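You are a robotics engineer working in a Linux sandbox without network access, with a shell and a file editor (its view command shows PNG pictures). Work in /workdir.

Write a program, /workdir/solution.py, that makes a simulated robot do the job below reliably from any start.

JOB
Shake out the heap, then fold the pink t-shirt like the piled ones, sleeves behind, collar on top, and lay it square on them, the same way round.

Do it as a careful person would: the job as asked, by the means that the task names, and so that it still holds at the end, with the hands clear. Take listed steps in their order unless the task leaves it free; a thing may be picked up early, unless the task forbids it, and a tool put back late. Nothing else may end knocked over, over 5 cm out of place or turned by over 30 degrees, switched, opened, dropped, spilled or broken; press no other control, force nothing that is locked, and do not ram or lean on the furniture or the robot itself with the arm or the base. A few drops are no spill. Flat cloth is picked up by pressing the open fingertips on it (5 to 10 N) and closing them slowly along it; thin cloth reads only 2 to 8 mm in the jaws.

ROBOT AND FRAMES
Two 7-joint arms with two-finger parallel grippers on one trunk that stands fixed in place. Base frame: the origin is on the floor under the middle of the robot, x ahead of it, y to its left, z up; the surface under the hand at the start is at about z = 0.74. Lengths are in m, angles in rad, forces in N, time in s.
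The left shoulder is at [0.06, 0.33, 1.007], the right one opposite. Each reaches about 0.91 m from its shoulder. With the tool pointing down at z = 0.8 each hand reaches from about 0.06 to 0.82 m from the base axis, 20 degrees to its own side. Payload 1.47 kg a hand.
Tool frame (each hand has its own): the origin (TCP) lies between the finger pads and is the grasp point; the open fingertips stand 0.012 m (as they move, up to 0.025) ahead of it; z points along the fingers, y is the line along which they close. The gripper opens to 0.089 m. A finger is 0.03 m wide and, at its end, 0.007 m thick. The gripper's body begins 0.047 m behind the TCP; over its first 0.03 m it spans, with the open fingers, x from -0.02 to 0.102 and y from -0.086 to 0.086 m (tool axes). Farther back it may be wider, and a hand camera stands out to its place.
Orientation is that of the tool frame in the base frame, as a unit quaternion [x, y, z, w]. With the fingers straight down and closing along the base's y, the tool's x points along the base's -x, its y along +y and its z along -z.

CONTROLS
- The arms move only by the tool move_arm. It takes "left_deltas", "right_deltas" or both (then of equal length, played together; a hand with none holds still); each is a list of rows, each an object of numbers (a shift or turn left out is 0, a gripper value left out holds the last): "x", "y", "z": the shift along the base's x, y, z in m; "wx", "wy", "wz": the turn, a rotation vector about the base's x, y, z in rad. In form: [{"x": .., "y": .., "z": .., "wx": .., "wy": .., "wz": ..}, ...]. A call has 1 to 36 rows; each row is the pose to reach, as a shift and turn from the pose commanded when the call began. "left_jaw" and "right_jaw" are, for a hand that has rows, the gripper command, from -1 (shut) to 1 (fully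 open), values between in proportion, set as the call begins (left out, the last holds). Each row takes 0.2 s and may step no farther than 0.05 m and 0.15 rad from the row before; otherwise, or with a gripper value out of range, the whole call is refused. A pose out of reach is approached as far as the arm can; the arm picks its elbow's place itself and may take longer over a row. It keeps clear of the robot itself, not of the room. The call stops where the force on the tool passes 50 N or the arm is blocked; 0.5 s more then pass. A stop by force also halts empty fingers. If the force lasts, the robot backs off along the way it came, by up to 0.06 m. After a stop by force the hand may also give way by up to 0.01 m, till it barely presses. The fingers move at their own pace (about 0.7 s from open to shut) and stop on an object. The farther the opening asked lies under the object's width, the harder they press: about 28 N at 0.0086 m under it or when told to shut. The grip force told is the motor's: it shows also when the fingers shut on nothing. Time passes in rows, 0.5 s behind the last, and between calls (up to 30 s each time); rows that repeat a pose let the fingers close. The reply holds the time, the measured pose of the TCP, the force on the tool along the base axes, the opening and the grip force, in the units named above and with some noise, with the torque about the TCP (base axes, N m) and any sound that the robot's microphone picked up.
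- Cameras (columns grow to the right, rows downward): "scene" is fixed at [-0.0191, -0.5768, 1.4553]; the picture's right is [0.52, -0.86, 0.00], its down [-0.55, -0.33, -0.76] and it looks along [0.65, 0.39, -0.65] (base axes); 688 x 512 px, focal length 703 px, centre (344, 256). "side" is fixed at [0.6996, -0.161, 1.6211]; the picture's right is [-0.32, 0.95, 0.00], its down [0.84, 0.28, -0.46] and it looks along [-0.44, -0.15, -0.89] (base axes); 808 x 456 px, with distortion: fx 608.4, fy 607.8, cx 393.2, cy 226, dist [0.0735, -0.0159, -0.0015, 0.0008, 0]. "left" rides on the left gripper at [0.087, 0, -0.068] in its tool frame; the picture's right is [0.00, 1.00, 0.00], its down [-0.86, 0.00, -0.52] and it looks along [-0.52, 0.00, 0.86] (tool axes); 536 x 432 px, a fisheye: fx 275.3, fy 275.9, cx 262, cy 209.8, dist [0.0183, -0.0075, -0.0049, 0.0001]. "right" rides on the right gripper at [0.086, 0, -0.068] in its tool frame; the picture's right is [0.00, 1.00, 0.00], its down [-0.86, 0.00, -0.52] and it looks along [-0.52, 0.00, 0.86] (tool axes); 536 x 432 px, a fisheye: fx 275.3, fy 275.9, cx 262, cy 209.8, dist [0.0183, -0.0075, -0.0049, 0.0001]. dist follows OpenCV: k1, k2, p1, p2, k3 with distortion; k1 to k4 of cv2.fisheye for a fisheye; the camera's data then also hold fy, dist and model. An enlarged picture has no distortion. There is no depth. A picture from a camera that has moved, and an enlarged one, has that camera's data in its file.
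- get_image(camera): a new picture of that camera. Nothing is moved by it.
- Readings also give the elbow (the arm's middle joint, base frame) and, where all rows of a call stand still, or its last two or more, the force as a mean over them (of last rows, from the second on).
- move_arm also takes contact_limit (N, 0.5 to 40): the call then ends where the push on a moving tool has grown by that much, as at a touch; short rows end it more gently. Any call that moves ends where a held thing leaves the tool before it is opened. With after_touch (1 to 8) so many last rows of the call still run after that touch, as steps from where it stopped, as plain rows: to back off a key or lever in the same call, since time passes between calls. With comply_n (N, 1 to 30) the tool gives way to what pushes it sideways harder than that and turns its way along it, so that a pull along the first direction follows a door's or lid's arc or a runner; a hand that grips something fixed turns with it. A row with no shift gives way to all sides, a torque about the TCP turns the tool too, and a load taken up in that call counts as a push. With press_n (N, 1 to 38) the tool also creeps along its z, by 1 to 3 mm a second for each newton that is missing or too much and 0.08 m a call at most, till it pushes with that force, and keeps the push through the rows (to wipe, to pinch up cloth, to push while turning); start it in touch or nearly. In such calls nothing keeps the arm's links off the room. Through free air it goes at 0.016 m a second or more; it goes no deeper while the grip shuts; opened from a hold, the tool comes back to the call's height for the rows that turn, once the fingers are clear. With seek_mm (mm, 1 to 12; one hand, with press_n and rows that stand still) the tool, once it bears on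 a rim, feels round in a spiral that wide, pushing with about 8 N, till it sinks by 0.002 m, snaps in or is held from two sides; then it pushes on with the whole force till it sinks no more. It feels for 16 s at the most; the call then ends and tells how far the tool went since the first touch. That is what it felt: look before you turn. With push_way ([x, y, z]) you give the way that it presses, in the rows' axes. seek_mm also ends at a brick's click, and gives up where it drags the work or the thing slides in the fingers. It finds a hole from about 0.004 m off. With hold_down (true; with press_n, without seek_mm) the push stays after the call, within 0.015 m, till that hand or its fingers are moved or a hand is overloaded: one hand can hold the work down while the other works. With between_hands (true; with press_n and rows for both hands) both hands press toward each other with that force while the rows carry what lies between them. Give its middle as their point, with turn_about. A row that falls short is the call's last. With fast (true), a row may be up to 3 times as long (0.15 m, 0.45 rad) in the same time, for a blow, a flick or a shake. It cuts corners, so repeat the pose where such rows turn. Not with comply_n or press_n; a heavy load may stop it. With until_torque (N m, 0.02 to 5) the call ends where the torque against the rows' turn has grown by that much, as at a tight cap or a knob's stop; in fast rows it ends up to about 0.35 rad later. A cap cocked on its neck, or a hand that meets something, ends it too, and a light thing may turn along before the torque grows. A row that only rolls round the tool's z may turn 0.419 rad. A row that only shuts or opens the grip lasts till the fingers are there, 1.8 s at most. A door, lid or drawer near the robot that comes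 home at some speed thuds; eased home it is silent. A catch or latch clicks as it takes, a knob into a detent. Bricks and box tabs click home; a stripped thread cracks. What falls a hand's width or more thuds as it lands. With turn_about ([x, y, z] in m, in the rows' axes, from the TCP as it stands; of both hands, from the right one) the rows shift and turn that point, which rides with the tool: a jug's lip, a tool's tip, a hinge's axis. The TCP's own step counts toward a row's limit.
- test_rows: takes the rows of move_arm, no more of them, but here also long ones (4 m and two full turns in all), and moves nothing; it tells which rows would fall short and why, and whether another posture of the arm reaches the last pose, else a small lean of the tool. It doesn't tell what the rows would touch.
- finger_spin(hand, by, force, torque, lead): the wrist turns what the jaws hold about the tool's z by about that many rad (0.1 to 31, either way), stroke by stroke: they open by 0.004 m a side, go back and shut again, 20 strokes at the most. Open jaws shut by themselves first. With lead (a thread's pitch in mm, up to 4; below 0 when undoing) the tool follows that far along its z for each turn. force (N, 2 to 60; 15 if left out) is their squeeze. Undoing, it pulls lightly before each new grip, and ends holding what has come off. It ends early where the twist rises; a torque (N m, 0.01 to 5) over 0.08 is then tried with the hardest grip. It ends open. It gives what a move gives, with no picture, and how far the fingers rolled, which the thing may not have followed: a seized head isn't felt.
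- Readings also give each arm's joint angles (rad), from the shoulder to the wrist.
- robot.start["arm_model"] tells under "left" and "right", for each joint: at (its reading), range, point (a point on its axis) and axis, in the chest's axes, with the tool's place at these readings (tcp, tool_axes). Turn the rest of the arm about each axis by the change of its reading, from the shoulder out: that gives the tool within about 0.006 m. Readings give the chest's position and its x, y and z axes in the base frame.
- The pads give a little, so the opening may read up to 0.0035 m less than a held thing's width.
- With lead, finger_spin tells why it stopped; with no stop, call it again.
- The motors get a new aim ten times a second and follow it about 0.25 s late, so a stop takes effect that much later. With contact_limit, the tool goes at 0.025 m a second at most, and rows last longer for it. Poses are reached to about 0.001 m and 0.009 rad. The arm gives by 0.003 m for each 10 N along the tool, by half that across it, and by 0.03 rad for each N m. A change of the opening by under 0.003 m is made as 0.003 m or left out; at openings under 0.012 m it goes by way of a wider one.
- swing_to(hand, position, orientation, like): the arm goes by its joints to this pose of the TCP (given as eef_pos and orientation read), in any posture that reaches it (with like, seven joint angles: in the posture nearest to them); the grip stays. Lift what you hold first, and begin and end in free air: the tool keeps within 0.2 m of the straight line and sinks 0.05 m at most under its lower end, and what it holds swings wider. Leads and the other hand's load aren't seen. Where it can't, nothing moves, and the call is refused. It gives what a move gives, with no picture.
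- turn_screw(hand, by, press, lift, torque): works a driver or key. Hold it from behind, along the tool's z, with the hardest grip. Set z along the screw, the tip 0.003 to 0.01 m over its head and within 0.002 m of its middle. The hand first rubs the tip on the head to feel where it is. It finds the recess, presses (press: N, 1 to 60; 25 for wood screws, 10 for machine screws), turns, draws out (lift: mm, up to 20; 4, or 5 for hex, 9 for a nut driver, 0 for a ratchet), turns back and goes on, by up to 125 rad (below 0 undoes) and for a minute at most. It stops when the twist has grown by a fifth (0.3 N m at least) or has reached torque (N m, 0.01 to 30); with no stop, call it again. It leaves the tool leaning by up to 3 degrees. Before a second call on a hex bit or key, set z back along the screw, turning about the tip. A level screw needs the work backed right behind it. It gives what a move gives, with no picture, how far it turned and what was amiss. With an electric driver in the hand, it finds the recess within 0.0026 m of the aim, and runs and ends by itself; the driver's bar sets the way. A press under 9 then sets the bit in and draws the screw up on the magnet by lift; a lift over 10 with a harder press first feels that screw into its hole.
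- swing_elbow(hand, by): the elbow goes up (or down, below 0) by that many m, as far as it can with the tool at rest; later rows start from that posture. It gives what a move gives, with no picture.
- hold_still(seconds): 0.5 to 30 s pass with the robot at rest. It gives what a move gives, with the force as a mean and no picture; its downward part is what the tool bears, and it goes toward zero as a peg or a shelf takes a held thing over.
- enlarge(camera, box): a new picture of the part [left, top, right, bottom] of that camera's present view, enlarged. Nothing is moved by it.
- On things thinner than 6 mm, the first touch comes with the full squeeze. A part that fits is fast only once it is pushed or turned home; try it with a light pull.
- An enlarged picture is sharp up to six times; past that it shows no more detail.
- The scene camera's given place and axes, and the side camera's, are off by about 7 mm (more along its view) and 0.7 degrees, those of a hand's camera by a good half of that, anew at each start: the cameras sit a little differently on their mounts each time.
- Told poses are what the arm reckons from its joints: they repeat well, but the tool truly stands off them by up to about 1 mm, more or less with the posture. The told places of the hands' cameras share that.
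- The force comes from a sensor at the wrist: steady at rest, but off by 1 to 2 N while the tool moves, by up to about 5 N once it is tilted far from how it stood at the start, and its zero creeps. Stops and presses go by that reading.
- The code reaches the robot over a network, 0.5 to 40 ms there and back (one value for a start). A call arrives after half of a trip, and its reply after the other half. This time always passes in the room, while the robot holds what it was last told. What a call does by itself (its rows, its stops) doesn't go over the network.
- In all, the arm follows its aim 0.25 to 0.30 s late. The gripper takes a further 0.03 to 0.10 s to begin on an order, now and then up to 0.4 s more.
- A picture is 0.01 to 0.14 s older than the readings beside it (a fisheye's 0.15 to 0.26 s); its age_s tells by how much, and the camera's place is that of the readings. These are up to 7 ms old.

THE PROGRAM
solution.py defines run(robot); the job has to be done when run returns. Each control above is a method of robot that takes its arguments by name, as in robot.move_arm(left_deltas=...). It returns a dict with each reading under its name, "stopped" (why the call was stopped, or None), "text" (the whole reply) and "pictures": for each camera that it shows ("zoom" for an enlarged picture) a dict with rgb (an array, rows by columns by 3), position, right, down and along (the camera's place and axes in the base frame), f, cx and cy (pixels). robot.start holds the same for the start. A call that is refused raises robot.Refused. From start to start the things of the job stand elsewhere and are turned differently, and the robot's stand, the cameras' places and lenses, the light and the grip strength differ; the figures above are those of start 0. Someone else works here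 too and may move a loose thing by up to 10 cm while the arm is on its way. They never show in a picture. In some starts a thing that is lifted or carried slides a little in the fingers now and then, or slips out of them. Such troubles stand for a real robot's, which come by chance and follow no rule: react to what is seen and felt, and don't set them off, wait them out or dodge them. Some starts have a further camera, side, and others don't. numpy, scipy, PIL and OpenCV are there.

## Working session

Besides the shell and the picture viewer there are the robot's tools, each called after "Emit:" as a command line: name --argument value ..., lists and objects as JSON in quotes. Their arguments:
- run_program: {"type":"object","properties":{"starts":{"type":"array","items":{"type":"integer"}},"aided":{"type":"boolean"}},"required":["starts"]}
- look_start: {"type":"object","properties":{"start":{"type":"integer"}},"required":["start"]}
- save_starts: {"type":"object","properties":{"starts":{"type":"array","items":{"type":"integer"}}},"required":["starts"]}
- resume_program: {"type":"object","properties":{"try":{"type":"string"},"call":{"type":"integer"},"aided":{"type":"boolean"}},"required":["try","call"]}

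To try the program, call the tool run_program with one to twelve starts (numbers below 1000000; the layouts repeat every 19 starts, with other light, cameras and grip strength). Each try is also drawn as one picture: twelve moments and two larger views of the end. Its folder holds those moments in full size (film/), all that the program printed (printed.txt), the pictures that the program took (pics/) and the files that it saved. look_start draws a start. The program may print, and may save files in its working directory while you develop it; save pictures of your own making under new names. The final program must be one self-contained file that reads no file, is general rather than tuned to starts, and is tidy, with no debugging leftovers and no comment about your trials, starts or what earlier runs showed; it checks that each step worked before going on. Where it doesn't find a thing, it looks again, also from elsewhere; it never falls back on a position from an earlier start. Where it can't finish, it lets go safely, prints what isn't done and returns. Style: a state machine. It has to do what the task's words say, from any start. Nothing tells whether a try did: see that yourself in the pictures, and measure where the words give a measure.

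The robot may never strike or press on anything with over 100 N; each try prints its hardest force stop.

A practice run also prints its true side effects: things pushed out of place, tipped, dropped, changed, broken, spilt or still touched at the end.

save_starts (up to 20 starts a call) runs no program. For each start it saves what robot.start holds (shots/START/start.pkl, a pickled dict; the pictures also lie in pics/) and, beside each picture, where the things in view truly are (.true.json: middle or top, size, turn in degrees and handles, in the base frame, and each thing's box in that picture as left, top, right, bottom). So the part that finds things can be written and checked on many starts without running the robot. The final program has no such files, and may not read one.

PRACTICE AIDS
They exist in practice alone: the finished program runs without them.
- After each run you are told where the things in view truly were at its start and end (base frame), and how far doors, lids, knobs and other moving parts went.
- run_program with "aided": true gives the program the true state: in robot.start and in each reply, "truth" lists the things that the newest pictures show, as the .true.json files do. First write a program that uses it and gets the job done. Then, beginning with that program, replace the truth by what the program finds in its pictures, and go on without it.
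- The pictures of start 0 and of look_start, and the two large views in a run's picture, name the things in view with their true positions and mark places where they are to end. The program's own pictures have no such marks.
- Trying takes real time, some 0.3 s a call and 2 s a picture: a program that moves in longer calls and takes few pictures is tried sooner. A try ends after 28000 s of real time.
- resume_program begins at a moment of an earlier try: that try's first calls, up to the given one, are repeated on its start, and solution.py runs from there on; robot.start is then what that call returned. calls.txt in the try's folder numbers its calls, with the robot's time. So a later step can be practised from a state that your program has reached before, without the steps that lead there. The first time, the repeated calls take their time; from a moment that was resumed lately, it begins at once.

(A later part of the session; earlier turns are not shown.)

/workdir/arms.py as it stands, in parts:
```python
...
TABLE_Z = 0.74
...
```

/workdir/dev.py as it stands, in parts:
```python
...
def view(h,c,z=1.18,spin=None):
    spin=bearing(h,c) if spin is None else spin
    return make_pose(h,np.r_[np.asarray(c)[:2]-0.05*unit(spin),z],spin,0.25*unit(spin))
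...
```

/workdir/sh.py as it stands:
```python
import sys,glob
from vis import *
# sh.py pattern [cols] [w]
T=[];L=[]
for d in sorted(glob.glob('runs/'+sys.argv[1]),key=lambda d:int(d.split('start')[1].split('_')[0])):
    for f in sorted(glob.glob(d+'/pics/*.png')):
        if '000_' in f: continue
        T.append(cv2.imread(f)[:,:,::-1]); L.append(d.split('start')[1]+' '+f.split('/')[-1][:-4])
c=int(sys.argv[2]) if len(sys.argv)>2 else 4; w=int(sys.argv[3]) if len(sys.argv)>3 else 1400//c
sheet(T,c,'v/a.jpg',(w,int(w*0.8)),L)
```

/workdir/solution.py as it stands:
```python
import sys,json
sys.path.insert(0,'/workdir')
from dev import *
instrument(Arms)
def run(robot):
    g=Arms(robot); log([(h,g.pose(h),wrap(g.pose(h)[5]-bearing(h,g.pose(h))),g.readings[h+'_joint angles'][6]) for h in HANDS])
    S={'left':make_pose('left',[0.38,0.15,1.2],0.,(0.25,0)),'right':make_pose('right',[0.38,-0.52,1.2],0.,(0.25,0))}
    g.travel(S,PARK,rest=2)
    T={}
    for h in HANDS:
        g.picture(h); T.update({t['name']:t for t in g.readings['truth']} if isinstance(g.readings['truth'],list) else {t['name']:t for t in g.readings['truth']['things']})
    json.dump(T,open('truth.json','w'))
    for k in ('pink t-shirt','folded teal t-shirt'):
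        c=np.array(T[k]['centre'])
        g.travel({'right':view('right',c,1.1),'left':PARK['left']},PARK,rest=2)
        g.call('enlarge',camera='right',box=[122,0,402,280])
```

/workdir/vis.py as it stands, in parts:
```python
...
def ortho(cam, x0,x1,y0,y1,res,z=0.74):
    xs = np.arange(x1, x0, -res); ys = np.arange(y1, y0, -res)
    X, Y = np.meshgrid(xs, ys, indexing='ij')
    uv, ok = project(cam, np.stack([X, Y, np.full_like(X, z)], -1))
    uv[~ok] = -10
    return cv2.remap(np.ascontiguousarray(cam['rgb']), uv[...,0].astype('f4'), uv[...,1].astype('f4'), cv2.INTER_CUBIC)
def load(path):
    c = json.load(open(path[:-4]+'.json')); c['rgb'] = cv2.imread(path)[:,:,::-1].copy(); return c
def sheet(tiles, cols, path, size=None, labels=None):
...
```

View /workdir/runs/020_start6/film.png

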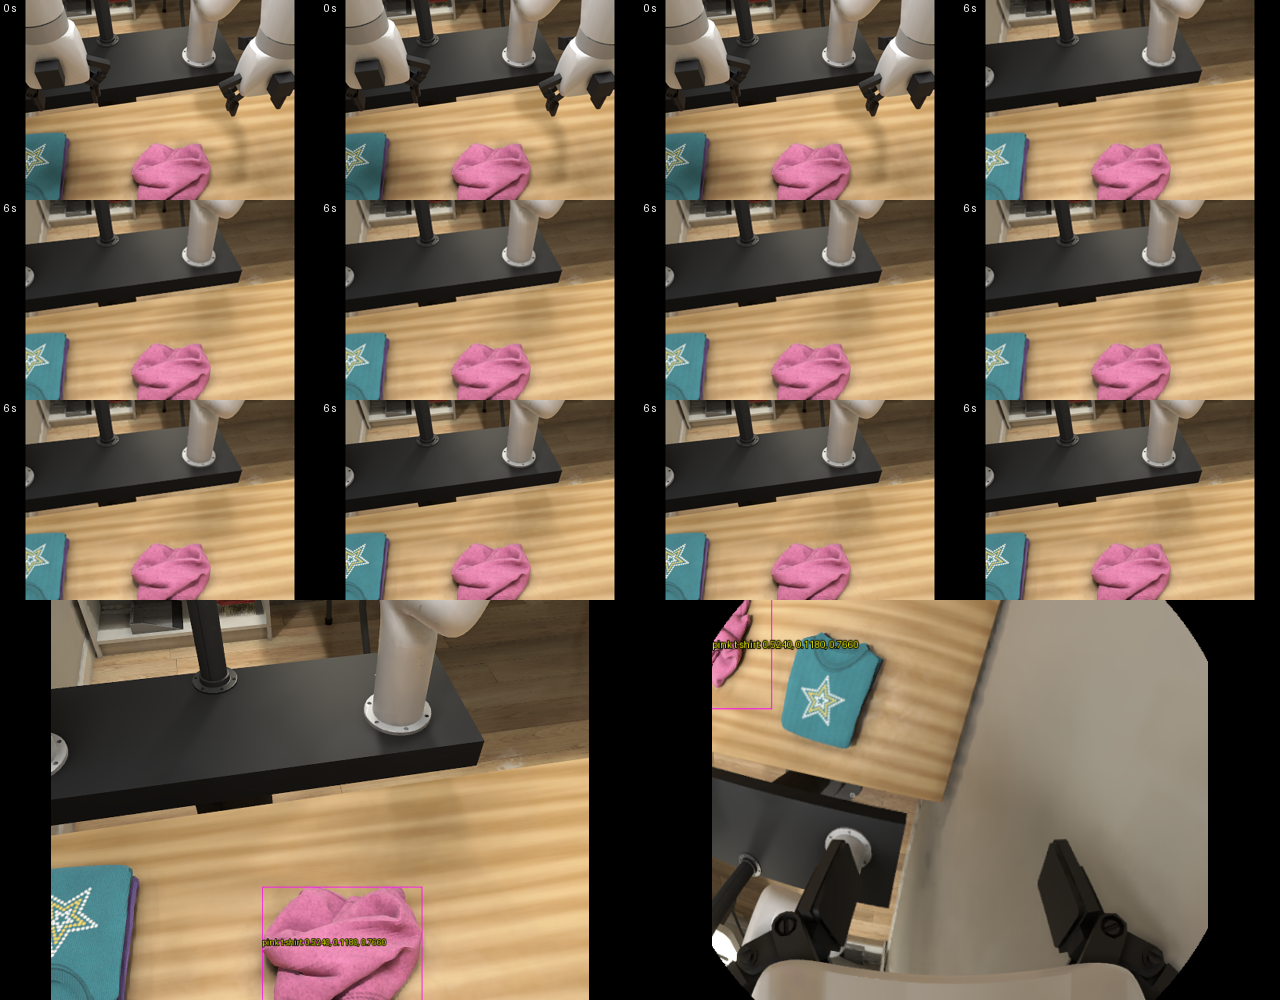

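```bash
cd /workdir
cat runs/020_start0/truth.json | cut -c1-2500; echo; ls runs; cat runs/004_start38/solution.py; ls runs/004_start38/pics runs/005_start38/pics | grep png | tr '\n' ' '
```

```text
{"pink t-shirt": {"name": "pink t-shirt", "centre": [0.555, -0.416, 0.766], "corners": [[0.447, -0.371, 0.745], [0.485, -0.489, 0.771], [0.645, -0.516, 0.747], [0.599, -0.311, 0.748]], "top_z": 0.813, "own_corners": [[0.572, -0.425, 0.741], [0.543, -0.364, 0.741], [0.525, -0.326, 0.745], [0.614, -0.496, 0.741]], "lies_open": 0.23, "neck": [0.565, -0.302, 0.741]}}

002_start0
003_start0
003_start19
003_start38
003_start57
004_start0
004_start19
004_start38
004_start57
005_start38
006_start38
007_start38
008_start38
009_start38
010_start38
011_start38
012_start38
013_start38
014_start38
015_start38
016_start38
017_start38
018_start38
019_start38
020_start0
020_start1
020_start10
020_start11
020_start2
020_start3
020_start4
020_start5
020_start6
020_start7
020_start8
020_start9
import sys
sys.path.insert(0,'/workdir')
from lib0 import *
def run(robot):
    g=Rig(robot); t=g.truth(); n=startno()//19
    c=np.array(t['centre']); C=np.array(t['corners'])
    d=c[:2]-C[2,:2]; d/=np.linalg.norm(d); p=C[2,:2]+d*0.025
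    h='right'
    q=P(h,np.r_[p,0.95],pinch_spin(h,ang(d),azim(h,p)))
    g.go(right=q,left=PARK['left'],fast=True)
    pinch(g,{h:q})
    q=g.pose(h)
    g.go(right=[up(q,0.25),Q(h,[0.5,0.1,1.25],0.)])
    g.go(right=[Q(h,[0.5,0.1,1.17],0.),Q(h,[0.5,-0.1,0.9],0.),Q(h,[0.5,-0.33,0.80],0.)])
    g.go(left=view('left',[0.5,0.03]),fast=True)
    g.look('left'); t=g.truth()
    O=np.array(t['own_corners']); k=[2,1][n%2]
    d=np.mean(O[:,:2],0)-O[k,:2]; d/=np.linalg.norm(d); p=O[k,:2]+d*0.018
    q=P('left',np.r_[p,0.9],pinch_spin('left',ang(d),np.pi/2))
    pinch(g,{'left':q},w=0.04)
    D=[0.37,0.38][n%2]; yc=-0.1
    def both(x,z,D=D): return dict(left=Q('left',[x,yc+D/2,z],q[5]),right=Q('right',[x,yc-D/2,z],0.))
    def seq(*w): return {h:[both(*a)[h] for a in w] for h in HANDS}
    g.go(**seq((0.55,1.0,D-0.04),(0.62,1.2,D-0.02)))
    for DD in (D,D+0.015,D+0.03):
        g.go(**both(0.62,1.2,DD),hold=2); log(g.last['left_force'],g.last['right_force'])
        if abs(g.last['left_force'][1]-g.last['right_force'][1])>3: break
    D=DD
    g.look('left'); g.look('scene'); g.truth()
    g.go(**seq(*[(0.62,1.08,D),(0.62,1.08,D),(0.62,1.2,D),(0.62,1.2,D)]*2),fast=True)
    if n//2==0: g.go(**seq((0.68,1.12,D),(0.66,1.05,D),(0.45,0.84,D),(0.32,0.78,D)))
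    else: g.go(**seq((0.33,1.15,D),(0.33,1.05,D),(0.54,0.84,D),(0.68,0.78,D)))
    g.jaw(left=0,right=0)
    g.go(left=up(g.pose('left'),0.1),right=up(g.pose('right'),0.1))
    g.go(left=view('left',[0.5,yc],spin=-np.pi/2),right=PARK['right'],fast=True,left_jaw=1)
    g.look('left'); g.truth()
    g.call('enlarge',camera='left',box=[130,10,400,260])
000_left.png 000_right.png 000_scene.png 000_side.png 012_left.png 022_left.png 023_scene.png 031_left.png 032_zoom.png 033_zoom.png 034_left.png 043_scene.png 049_left.png 050_zoom.png 
```

```bash
cd /workdir; python sh.py '00[45]*' 5 310; cat runs/016_start38/solution.py; cat runs/017_start38/solution.py
```

```text
import sys
sys.path.insert(0,'/workdir')
from dev import *
instrument(Arms)
def run(robot):
    g=Arms(robot); c=np.array([0.48,-0.08]); d=unit(-np.pi/2)
    scan(g,c,'left',0.)
    P,e=hem_points(g)
    d=unit(math.radians(-110)); lay(g,take(g,lay_tracks(P,e,c-0.2*d,-d,0,0.42),0.035),0)
    scan(g,c,'left',0.)
    O=np.array(truth(g)['own_corners'])[:,:2]; m=O[:2].mean(0); N=np.array(truth(g)['neck'])[:2]
    u=normed(N-m); n=across(u); log(m,u,N)
    for sg in (1,-1):
        X=scan(g,c,'left',0.) if sg<0 else cloud(g.readings['pictures']['zoom'])
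        s,t=(X-m)@u,(X-m)@n; k=abs(t-sg*0.095)<0.008; s0,s1=s[k].min(),s[k].max(); log(s0,s1)
        tr=[tuck_track(m+a*u+sg*0.095*n,-sg*n,0.14,heading(u)) for a in (s0+0.018,s1-0.02)]
        way=take(g,tr,0.035)
        g.move(*way[:3],step=0.035); g.picture('scene'); g.move(*way[3:-2],step=0.025)
        let_go(g,*way[-2:],gap=0.025)
    scan(g,c,'left',0.)
import sys
sys.path.insert(0,'/workdir')
from dev import *
instrument(Arms)
def frame(X,u):
    n=across(u); s,t=X@u,X@n; return n,s.min(),s.max(),*np.percentile(t,[1,99])
def run(robot):
    g=Arms(robot); c=np.array([0.48,-0.08]); u=unit(math.radians(-110))
    X=cloud(g.call('enlarge',camera='left',box=[110,0,420,280])['pictures']['zoom'])
    n,s0,s1,t0,t1=frame(X,u); log(s0,s1,t0,t1)
    tr=[tuck_track((s1-0.222)*u+t*n,u,0.2,heading(n)) for t in (t0+0.025,t1-0.025)]
    way=take(g,tr,0.035)
    g.move(*way[:3],step=0.035); g.picture('scene'); g.move(*way[3:-2],step=0.025)
    let_go(g,*way[-2:],gap=0.025)
    X=scan(g,c,'left',0.)
    n,s0,s1,t0,t1=frame(X,u); log(s0,s1,t0,t1)
    p=(s0+0.022)*u+(t0+t1)/2*n; d=unit(math.radians(181)); end=np.array([0.441,-0.633])+0.1*d; sp=heading(n); turn=wrap(heading(d)-heading(-u))
    tr=[wish(p,0.003,sp),wish(p+0.03*u,0.1,sp),wish(p+0.1*u,0.2,sp),wish(p+0.15*u,0.33,sp),wish(end-0.25*d,0.33,sp+turn),wish(end-0.24*d,0.27,sp+turn),wish(end-0.12*d,0.16,sp+turn),wish(end-0.02*d,0.075,sp+turn,-0.4*d),wish(end,0.056,sp+turn,-0.4*d),wish(end+0.015*d,0.075,sp+turn,-0.4*d),wish(end+0.02*d,0.15,sp+turn,-0.4*d)]
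    way=take(g,[tr],0.035,['right'])
    g.move(*way[:3],step=0.035); g.picture('scene'); g.move(*way[3:5]); g.picture('scene'); g.move(*way[5:-2],step=0.025)
    let_go(g,*way[-2:],gap=0.025)
    scan(g,[0.441,-0.633],'right',0.,zc=1.05)
```

View /workdir/v/a.jpg

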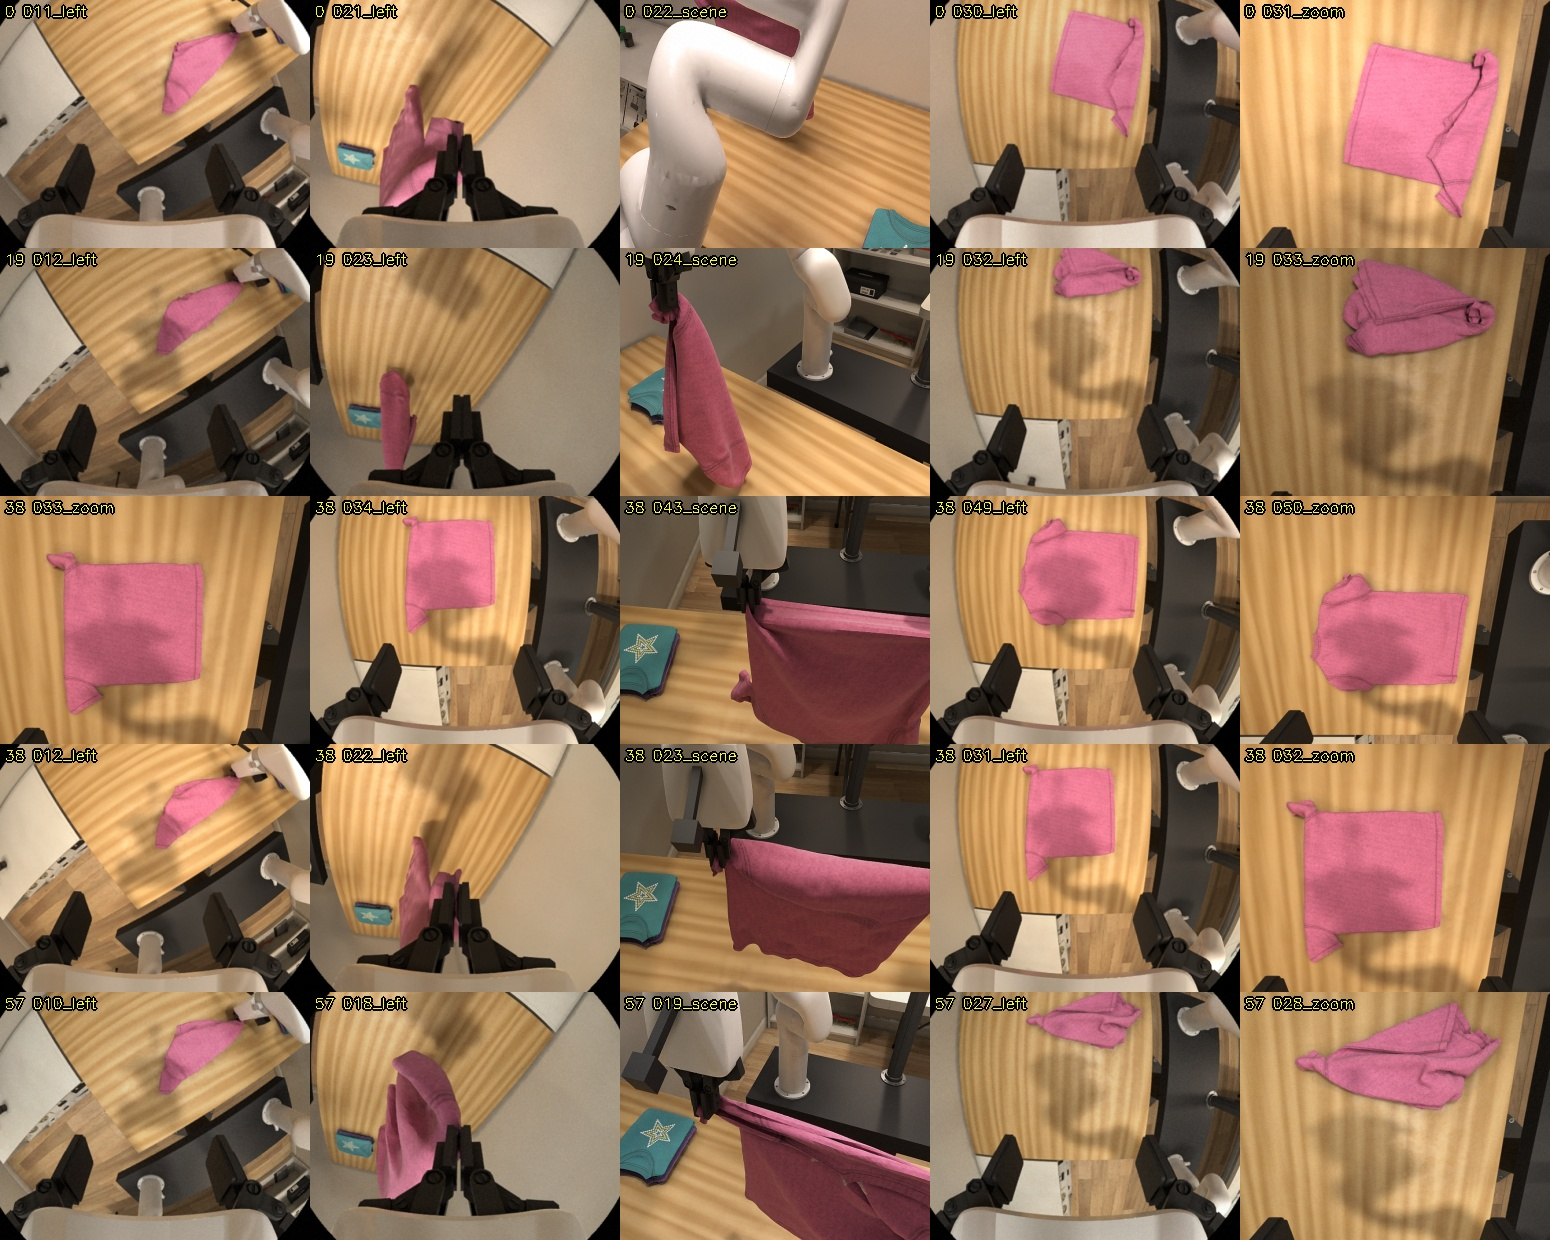

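```bash
cd /workdir; cat runs/020_start0/pics/006_zoom.json; python -c "
import cv2;print(cv2.imread('runs/020_start0/pics/006_zoom.png').shape)"; grep -n "def pinch_spin" -A6 lib0.py; grep -n "^def pinch(" -A10 lib0.py; cat > t1.py <<'E'
from vis import *
T=[];L=[]
for s in [0,1,2,3,4,5,7,8,9,10,11]:
    l=load(f'runs/020_start{s}/pics/003_left.png'); r=load(f'runs/020_start{s}/pics/004_right.png')
    a=ortho(l,0.0,1.0,-0.15,0.95,0.004); b=ortho(r,0.0,1.0,-1.25,-0.15,0.004)
    T.append(np.hstack([a,b])); L.append(s)
sheet(T,3,'v/a.jpg',None,L)
E
python t1.py
```

```text
{"position": [0.5667, -0.4172, 1.2117], "right": [-0.1666, -0.9861, 0.0056], "down": [-0.9439, 0.1611, 0.2884], "along": [-0.2853, 0.0427, -0.9575], "f": 376.1, "cx": 267.8, "cy": 414.7, "age_s": 0.214}(536, 536, 3)
111:def pinch_spin(h,d,pref=None):
112-    pref=0. if pref is None else pref
113-    return d if abs(wrap(d-pref))<=np.pi/2 else d+np.pi
114-def pinch(g,qs,w=0.045,z=0.785,press=7):
115-    g.go(**{h:[at(q,np.r_[q[:2],0.87]),at(q,np.r_[q[:2],z])] for h,q in qs.items()},**{h+'_jaw':jawcmd(w) for h in qs})
116-    for h,q in qs.items():
117-        g.go(**{h:at(q,np.r_[q[:2],0.75])},contact_limit=4,step=0.01)
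114:def pinch(g,qs,w=0.045,z=0.785,press=7):
115-    g.go(**{h:[at(q,np.r_[q[:2],0.87]),at(q,np.r_[q[:2],z])] for h,q in qs.items()},**{h+'_jaw':jawcmd(w) for h in qs})
116-    for h,q in qs.items():
117-        g.go(**{h:at(q,np.r_[q[:2],0.75])},contact_limit=4,step=0.01)
118-    g.jaw(**{h:-1 for h in qs},press_n=press)
119-def view(h,c,z=1.22,spin=None):
120-    spin=azim(h,c) if spin is None else spin
121-    return P(h,np.r_[np.asarray(c)[:2]-0.05*unit(spin),z],spin,lean=0.25*unit(spin))
122-PARK={'left':P('left',[0.36,0.42,1.1],0.),'right':P('right',[0.36,-0.5,1.1],0.)}
123-def survey(g,c,h='left',spin=None,tag=''):
124-    o=[k for k in HANDS if k!=h][0]
```

View /workdir/v/a.jpg

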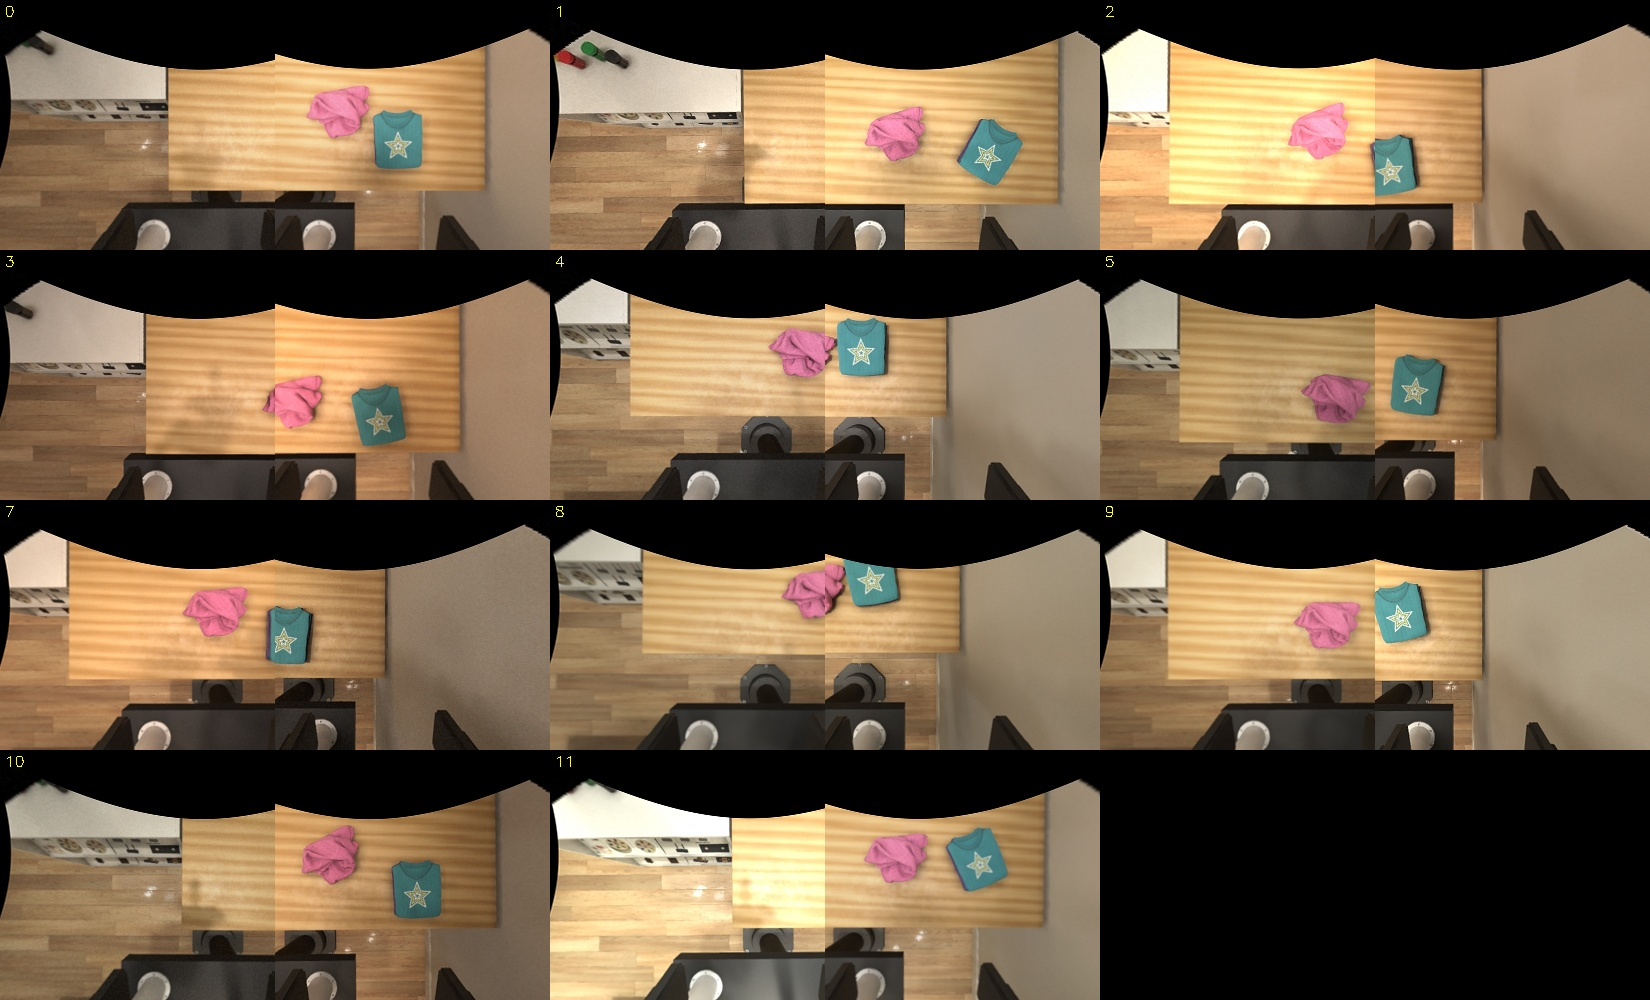

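```bash
cd /workdir; cat > see.py <<'E'
from arms import *

# ---------------------------------------------------------------- seeing

def project(camera, points):
    """Pixels of the points in a pinhole or fisheye picture, and which of them it shows."""
    rays = points - np.asarray(camera["position"])
    x, y, z = (rays @ np.asarray(camera[axis]) for axis in ("right", "down", "along"))
    off = np.hypot(x, y) + 1e-12
    angle = np.arctan2(off, z)
    if camera.get("model") == "fisheye":
        radius = angle * np.polyval([*camera["dist"][::-1], 1], angle ** 2)
    else:
        radius = np.tan(np.minimum(angle, 1.4))
    column = camera["cx"] + camera["f"] * radius * x / off
    row = camera["cy"] + camera.get("fy", camera["f"]) * radius * y / off
    rows, columns = camera["rgb"].shape[:2]
    shown = (angle < 1.1) & (column > 1) & (column < columns - 2) & (row > 1) & (row < rows - 2)
    return column.astype("f4"), row.astype("f4"), shown


def disc(radius):
    return cv2.getStructuringElement(cv2.MORPH_ELLIPSE, (2 * radius + 1,) * 2)


class TopView:
    """A picture redrawn as seen from straight above on a level plane; columns along x, rows along y."""

    def __init__(self, camera, middle, half, level=TABLE_Z + 0.004, cell=0.0015):
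        self.cell, self.origin = cell, np.asarray(middle)[:2] - half
        x, y = (np.arange(a, b, cell) for a, b in zip(self.origin, np.asarray(middle)[:2] + half))
        self.points = np.stack(np.meshgrid(x, y), -1)
        column, row, self.shown = project(camera, np.dstack([self.points, np.full(self.points.shape[:2], level)]))
        self.rgb = cv2.remap(np.ascontiguousarray(camera["rgb"]), column, row, cv2.INTER_CUBIC)
        self.log = np.log(cv2.GaussianBlur(self.rgb, (0, 0), 0.8).astype("f4") + 4)
        red, blue = self.log[..., 0] - self.log[..., 1], self.log[..., 2] - self.log[..., 1]
        self.pink = self.shown & (red + blue > 0.36) & (blue > -0.12) & (red - blue > 0.04) & (self.rgb[..., 0] > 35)
        self.teal = self.shown & (red < -0.15) & (blue > -0.3) & (self.rgb[..., 1] > 25)

    def pixels(self, length):
        return max(round(length / self.cell), 1)

    def patch(self, mask):
        """The largest piece of the mask with its holes filled, or None if it is no garment."""
        mask = cv2.morphologyEx(mask.astype("u1"), cv2.MORPH_OPEN, disc(self.pixels(0.003)))
        count, labels, stats, _ = cv2.connectedComponentsWithStats(mask)
        if count < 2 or stats[1:, 4].max() * self.cell ** 2 < 0.006:
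            return None
        return Patch(self, ndimage.binary_fill_holes(labels == 1 + np.argmax(stats[1:, 4])), mask > 0)


class Patch:
    """A garment in a top view: its points, its outline and its print."""

    def __init__(self, view, mask, plain):
        self.view, self.mask = view, mask
        self.points = view.points[mask]
        self.middle = self.points.mean(0)
        self.area = len(self.points) * view.cell ** 2
        outline = max(cv2.findContours(mask.astype("u1"), cv2.RETR_EXTERNAL, cv2.CHAIN_APPROX_NONE)[0], key=len)
        self.outline = view.origin + view.cell * outline[:, 0]
        self.whole = not (ndimage.binary_dilation(mask, iterations=3) & ~ndimage.binary_erosion(view.shown)).any()
        light = view.log[..., 1]
        self.printed = view.points[mask & ~plain & (light > np.median(light[mask]) + 0.15)]


def edge_profile(view, axis, lines):
    """How sharply the colour changes across each line of the view, on average over the given lines."""
    things = ndimage.binary_dilation(view.pink | view.teal, iterations=view.pixels(0.05))
    usable = ndimage.binary_erosion(view.shown, iterations=4) & ~things & lines
    colour = np.dstack([view.log[..., 1], 3 * (view.log[..., 2] - view.log[..., 1])])
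    fine, coarse = (ndimage.gaussian_filter1d(colour, width, axis=axis, order=1) for width in (1.0, 3.0))
    sharp = np.minimum(np.linalg.norm(fine - coarse, axis=2), 0.06)
    count = usable.sum(1 - axis)
    return np.where(count > view.pixels(0.12), (sharp * usable).sum(1 - axis) / np.maximum(count, 1), 0)
E
cat > t1.py <<'E'
from vis import load,sheet
from see import *
T=[];L=[]
def plot(img,p,col):
    pts=np.c_[np.linspace(0,img.shape[1],len(p)),img.shape[0]-5-p*2300].astype('i4'); cv2.polylines(img,[pts],False,col)
for s in [0,1,2,3,4,5,7,8,9,10,11]:
    img=np.full((150,750,3),255,'u1')
    for k,(h,c) in enumerate((('003_left',(0.5,0.3)),('004_right',(0.5,-0.55)))):
        v=TopView(load(f'runs/020_start{s}/pics/{h}.png'),c,np.array([0.42,0.6]),TABLE_Z,0.003)
        p=edge_profile(v,0,v.points[...,0]>0.42); plot(img[:,250*k:250*k+250],p,(255,0,0))
        p=edge_profile(v,1,(v.points[...,1]>-0.45)&(v.points[...,1]<0.15)); plot(img[:,500:],p,(0,0,255*k))
    for q in (0.01,0.02): cv2.line(img,(0,int(145-q*2300)),(750,int(145-q*2300)),(0,200,0))
    img[:,[250,500,749]]=0
    T.append(img); L.append(s)
sheet(T,2,'v/a.jpg',None,L)
E
python t1.py
```

```text
(no output)
```

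View /workdir/v/a.jpg

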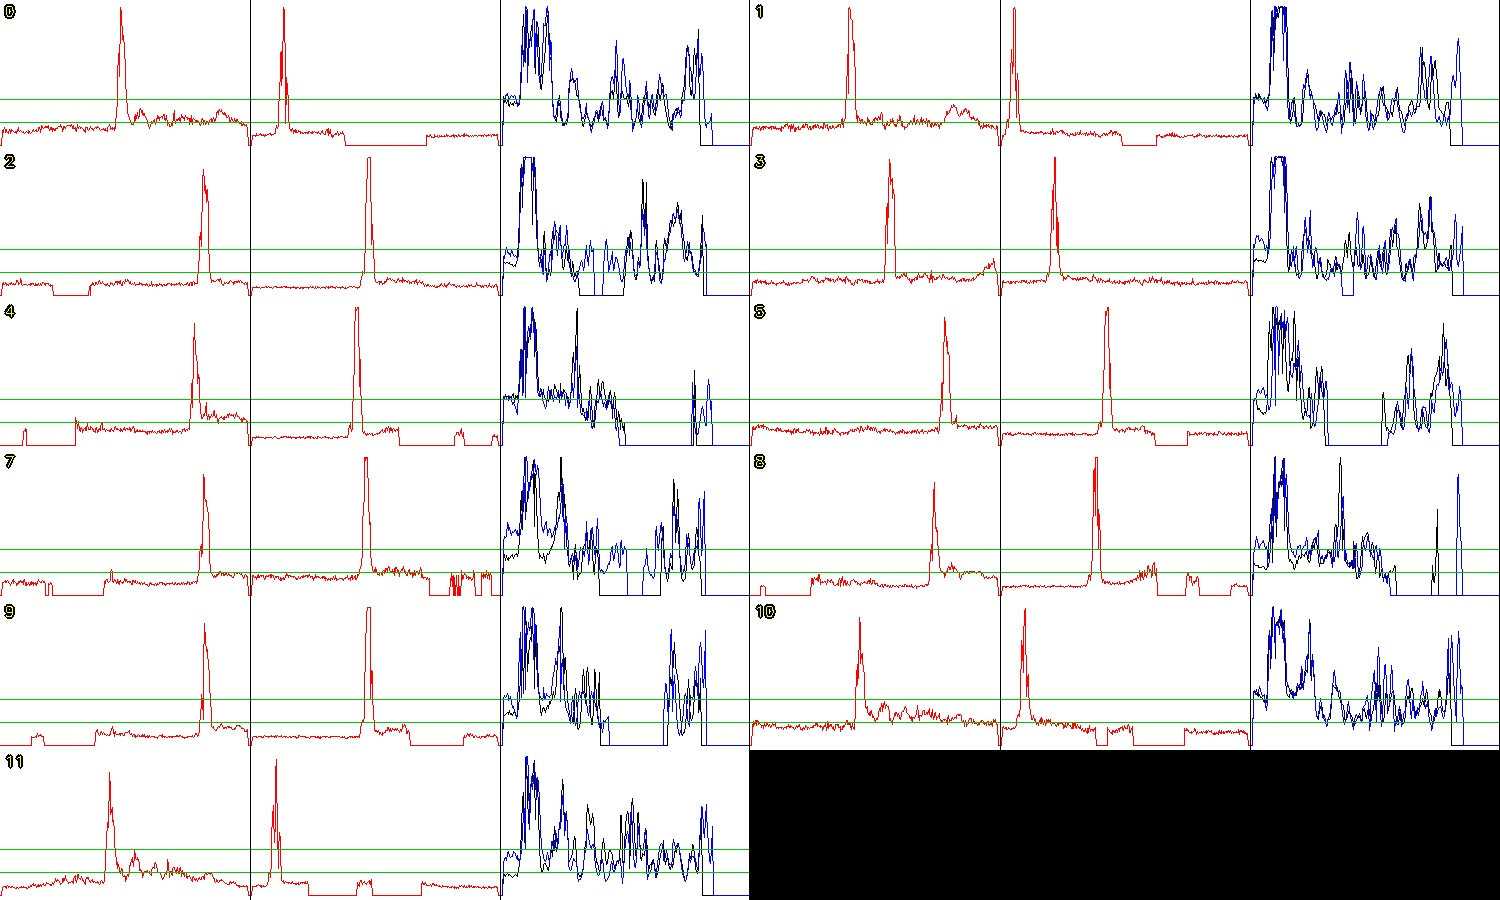

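```bash
cd /workdir; python - <<'E'
s=open('see.py').read()
i=s.index('def edge_profile')
s=s[:i]+'''def side_edge(view):
    """The y of the table's side in the view, and the x at which that side ends toward the robot."""
    things = ndimage.binary_dilation(view.pink | view.teal, iterations=view.pixels(0.05))
    x, y = view.points[0, :, 0], view.points[:, 0, 1]
    usable = ndimage.binary_erosion(view.shown, iterations=4) & ~things & (x > 0.42)
    colour = np.dstack([view.log[..., 1], 3 * (view.log[..., 2] - view.log[..., 1])])
    fine, coarse = (ndimage.gaussian_filter1d(colour, width, axis=0, order=1) for width in (1.0, 3.0))
    sharp = np.minimum(np.linalg.norm(fine - coarse, axis=2), 0.06)
    profile = (sharp * usable).sum(1) / np.maximum(usable.sum(1), view.pixels(0.2))
    profile = ndimage.uniform_filter1d(profile, 5)
    if profile.max() < 0.02:
        return None
    edge = y[np.argmax(profile)]
    hue = view.log[..., 2] - view.log[..., 0]
    low, high = (np.median(hue[np.abs(y - edge - by) < 0.015], axis=0) for by in (-0.045, 0.045))
    contrast = ndimage.median_filter(np.abs(high - low), 5)
    weak = (contrast < 0.4 * np.median(contrast[(x > 0.45) & (x < 0.7)])) & (x < 0.5)
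    return edge, x[weak].max() if weak.any() else x[0]
'''
open('see.py','w').write(s)
E
cat > t1.py <<'E'
from vis import load,sheet
from see import *
for s in [0,1,2,3,4,5,7,8,9,10,11]:
    print(s,[np.round(side_edge(TopView(load(f'runs/020_start{s}/pics/{h}.png'),c,np.array([0.42,0.6]),TABLE_Z,0.003)),3) for h,c in (('003_left',(0.55,0.45)),('004_right',(0.55,-0.65)))])
E
python t1.py
```

```text
0 [array([0.282, 0.499]), array([-0.989,  0.238])]
1 [array([0.18, 0.49]), array([-1.082,  0.181])]
2 [array([0.675, 0.499]), array([-0.578,  0.13 ])]
3 [array([0.372, 0.49 ]), array([-0.887,  0.19 ])]
4 [array([0.633, 0.499]), array([-0.638,  0.334])]
5 [array([0.636, 0.499]), array([-0.638,  0.241])]
7 [array([0.678, 0.499]), array([-0.593,  0.289])]
8 [array([0.585, 0.496]), array([-0.689,  0.388])]
9 [array([0.684, 0.499]), array([-0.584,  0.277])]
10 [array([0.228, 0.499]), array([-1.031,  0.286])]
11 [array([0.228, 0.49 ]), array([-1.025,  0.289])]
```

```bash
cd /workdir; cat feas3.py | head -40; cat v/feas3.txt | head -70
```

```text
from acts import *
import sys
def best(tr):
    p=hold_plans(tr); return p[0][0] if p else 9
for c in ([0.44,-0.08],[0.50,-0.06],[0.5,0.15],[0.57,0.05],[0.58,0.12]):
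    c=np.array(c); print(c,' u: lay(A,B) tuckL tuckR half')
    for th in range(-180,180,15):
        u=unit(math.radians(th)); n=across(u); d=-u; end=c+0.2*d
        L=[]
        tr=[[wish(end-a*d+sg*0.135*n,h,heading(u)) for a,h in((0,0.003),(0.08,0.04),(0.27,0.22),(0.48,0.44))] for sg in(1,-1)]
        pl=hold_plans(tr); A=[min([k for k,w in pl if (w[1]['left'][:2]-c)@n*sg>0]+[9]) for sg in(1,-1)]
        T=[best([tuck_track(c+a*u+sg*0.095*n,-sg*n,0.14,heading(u))[::2] for a in(-0.2,0.18)]) for sg in(1,-1)]
        H=best([tuck_track(c-0.01*u+sg*0.075*n,u,0.2,heading(n))[::2] for sg in(1,-1)])
        print(' %4d  %4.2f %4.2f | %4.2f %4.2f | %4.2f'%(th,*A,*T,H),flush=True)
[ 0.44 -0.08]  u: lay(A,B) tuckL tuckR half
 -180  9.00 0.00 | 0.14 0.02 | 0.45
 -165  9.00 0.00 | 0.32 0.02 | 0.48
 -150  9.00 0.05 | 0.17 0.02 | 0.44
 -135  9.00 0.12 | 0.08 0.02 | 0.45
 -120  0.77 0.34 | 0.04 0.05 | 0.45
 -105  0.59 0.65 | 0.02 0.07 | 0.41
  -90  0.62 0.79 | 0.02 0.06 | 0.43
  -75  0.65 1.15 | 0.02 0.03 | 0.48
  -60  0.70 1.24 | 0.02 0.02 | 0.46
  -45  0.53 1.52 | 0.02 0.02 | 0.46
  -30  0.36 1.66 | 0.03 0.02 | 0.43
  -15  0.36 2.42 | 0.03 0.04 | 0.33
    0  0.32 9.00 | 0.02 0.12 | 0.33
   15  0.25 9.00 | 0.02 0.26 | 0.42
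   30  0.23 2.70 | 0.02 0.14 | 0.46
   45  0.32 2.58 | 0.03 0.07 | 0.45
   60  0.27 1.63 | 0.08 0.04 | 0.45
   75  0.28 1.33 | 0.10 0.02 | 0.45
   90  0.31 0.97 | 0.06 0.02 | 0.44
  105  0.47 0.46 | 0.03 0.02 | 0.48
  120  0.78 0.27 | 0.02 0.02 | 0.45
  135  1.22 0.19 | 0.02 0.03 | 0.45
  150  9.00 0.06 | 0.02 0.03 | 0.47
  165  9.00 0.00 | 0.04 0.04 | 0.47
[ 0.5  -0.06]  u: lay(A,B) tuckL tuckR half
 -180  9.00 0.00 | 0.24 0.10 | 0.37
 -165  9.00 0.00 | 0.69 0.03 | 0.47
 -150  9.00 0.05 | 0.52 0.02 | 0.44
 -135  9.00 0.14 | 0.24 0.02 | 0.46
 -120  9.00 0.34 | 0.08 0.02 | 0.45
 -105  0.76 0.64 | 0.03 0.02 | 0.49
  -90  0.77 0.92 | 0.02 0.02 | 0.52
  -75  9.00 1.15 | 0.02 0.02 | 0.49
  -60  9.00 9.00 | 0.04 0.02 | 0.47
  -45  0.74 9.00 | 0.06 0.02 | 0.47
  -30  0.56 9.00 | 0.08 0.02 | 0.40
  -15  0.49 9.00 | 0.10 0.02 | 0.29
    0  0.42 9.00 | 0.05 0.18 | 0.28
   15  0.38 9.00 | 0.02 0.52 | 0.36
   30  0.39 9.00 | 0.02 0.43 | 0.44
   45  0.45 9.00 | 0.02 0.20 | 0.45
   60  0.45 9.00 | 0.02 0.07 | 0.45
   75  0.44 9.00 | 0.03 0.03 | 0.48
   90  0.47 9.00 | 0.03 0.02 | 0.50
  105  0.66 0.94 | 0.02 0.02 | 0.54
  120  1.04 0.50 | 0.02 0.04 | 0.48
  135  9.00 0.30 | 0.02 0.07 | 0.46
  150  9.00 0.13 | 0.02 0.10 | 0.46
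  165  9.00 0.04 | 0.02 0.14 | 0.40
[0.5  0.15]  u: lay(A,B) tuckL tuckR half
 -180  9.00 0.03 | 0.11 1.51 | 0.37
 -165  9.00 0.14 | 0.05 0.07 | 0.34
 -150  9.00 0.35 | 0.05 0.02 | 0.45
 -135  9.00 0.77 | 0.04 0.02 | 0.50
 -120  1.35 9.00 | 0.03 0.02 | 0.60
 -105  0.71 9.00 | 0.02 0.02 | 0.81
  -90  0.46 9.00 | 0.03 0.03 | 0.56
  -75  0.34 9.00 | 0.06 0.05 | 0.48
  -60  0.31 9.00 | 9.00 0.06 | 0.46
  -45  0.36 9.00 | 9.00 0.03 | 0.46
  -30  0.34 9.00 | 9.00 0.02 | 0.44
  -15  0.41 9.00 | 9.00 0.04 | 0.41
    0  0.50 9.00 | 1.25 0.06 | 0.29
   15  0.63 9.00 | 0.08 0.04 | 0.26
   30  9.00 9.00 | 0.02 0.04 | 0.33
   45  9.00 9.00 | 0.02 0.04 | 0.51
   60  9.00 9.00 | 0.02 0.03 | 0.55
   75  9.00 1.71 | 0.02 0.02 | 0.72
   90  9.00 1.16 | 0.03 0.02 | 0.57
```

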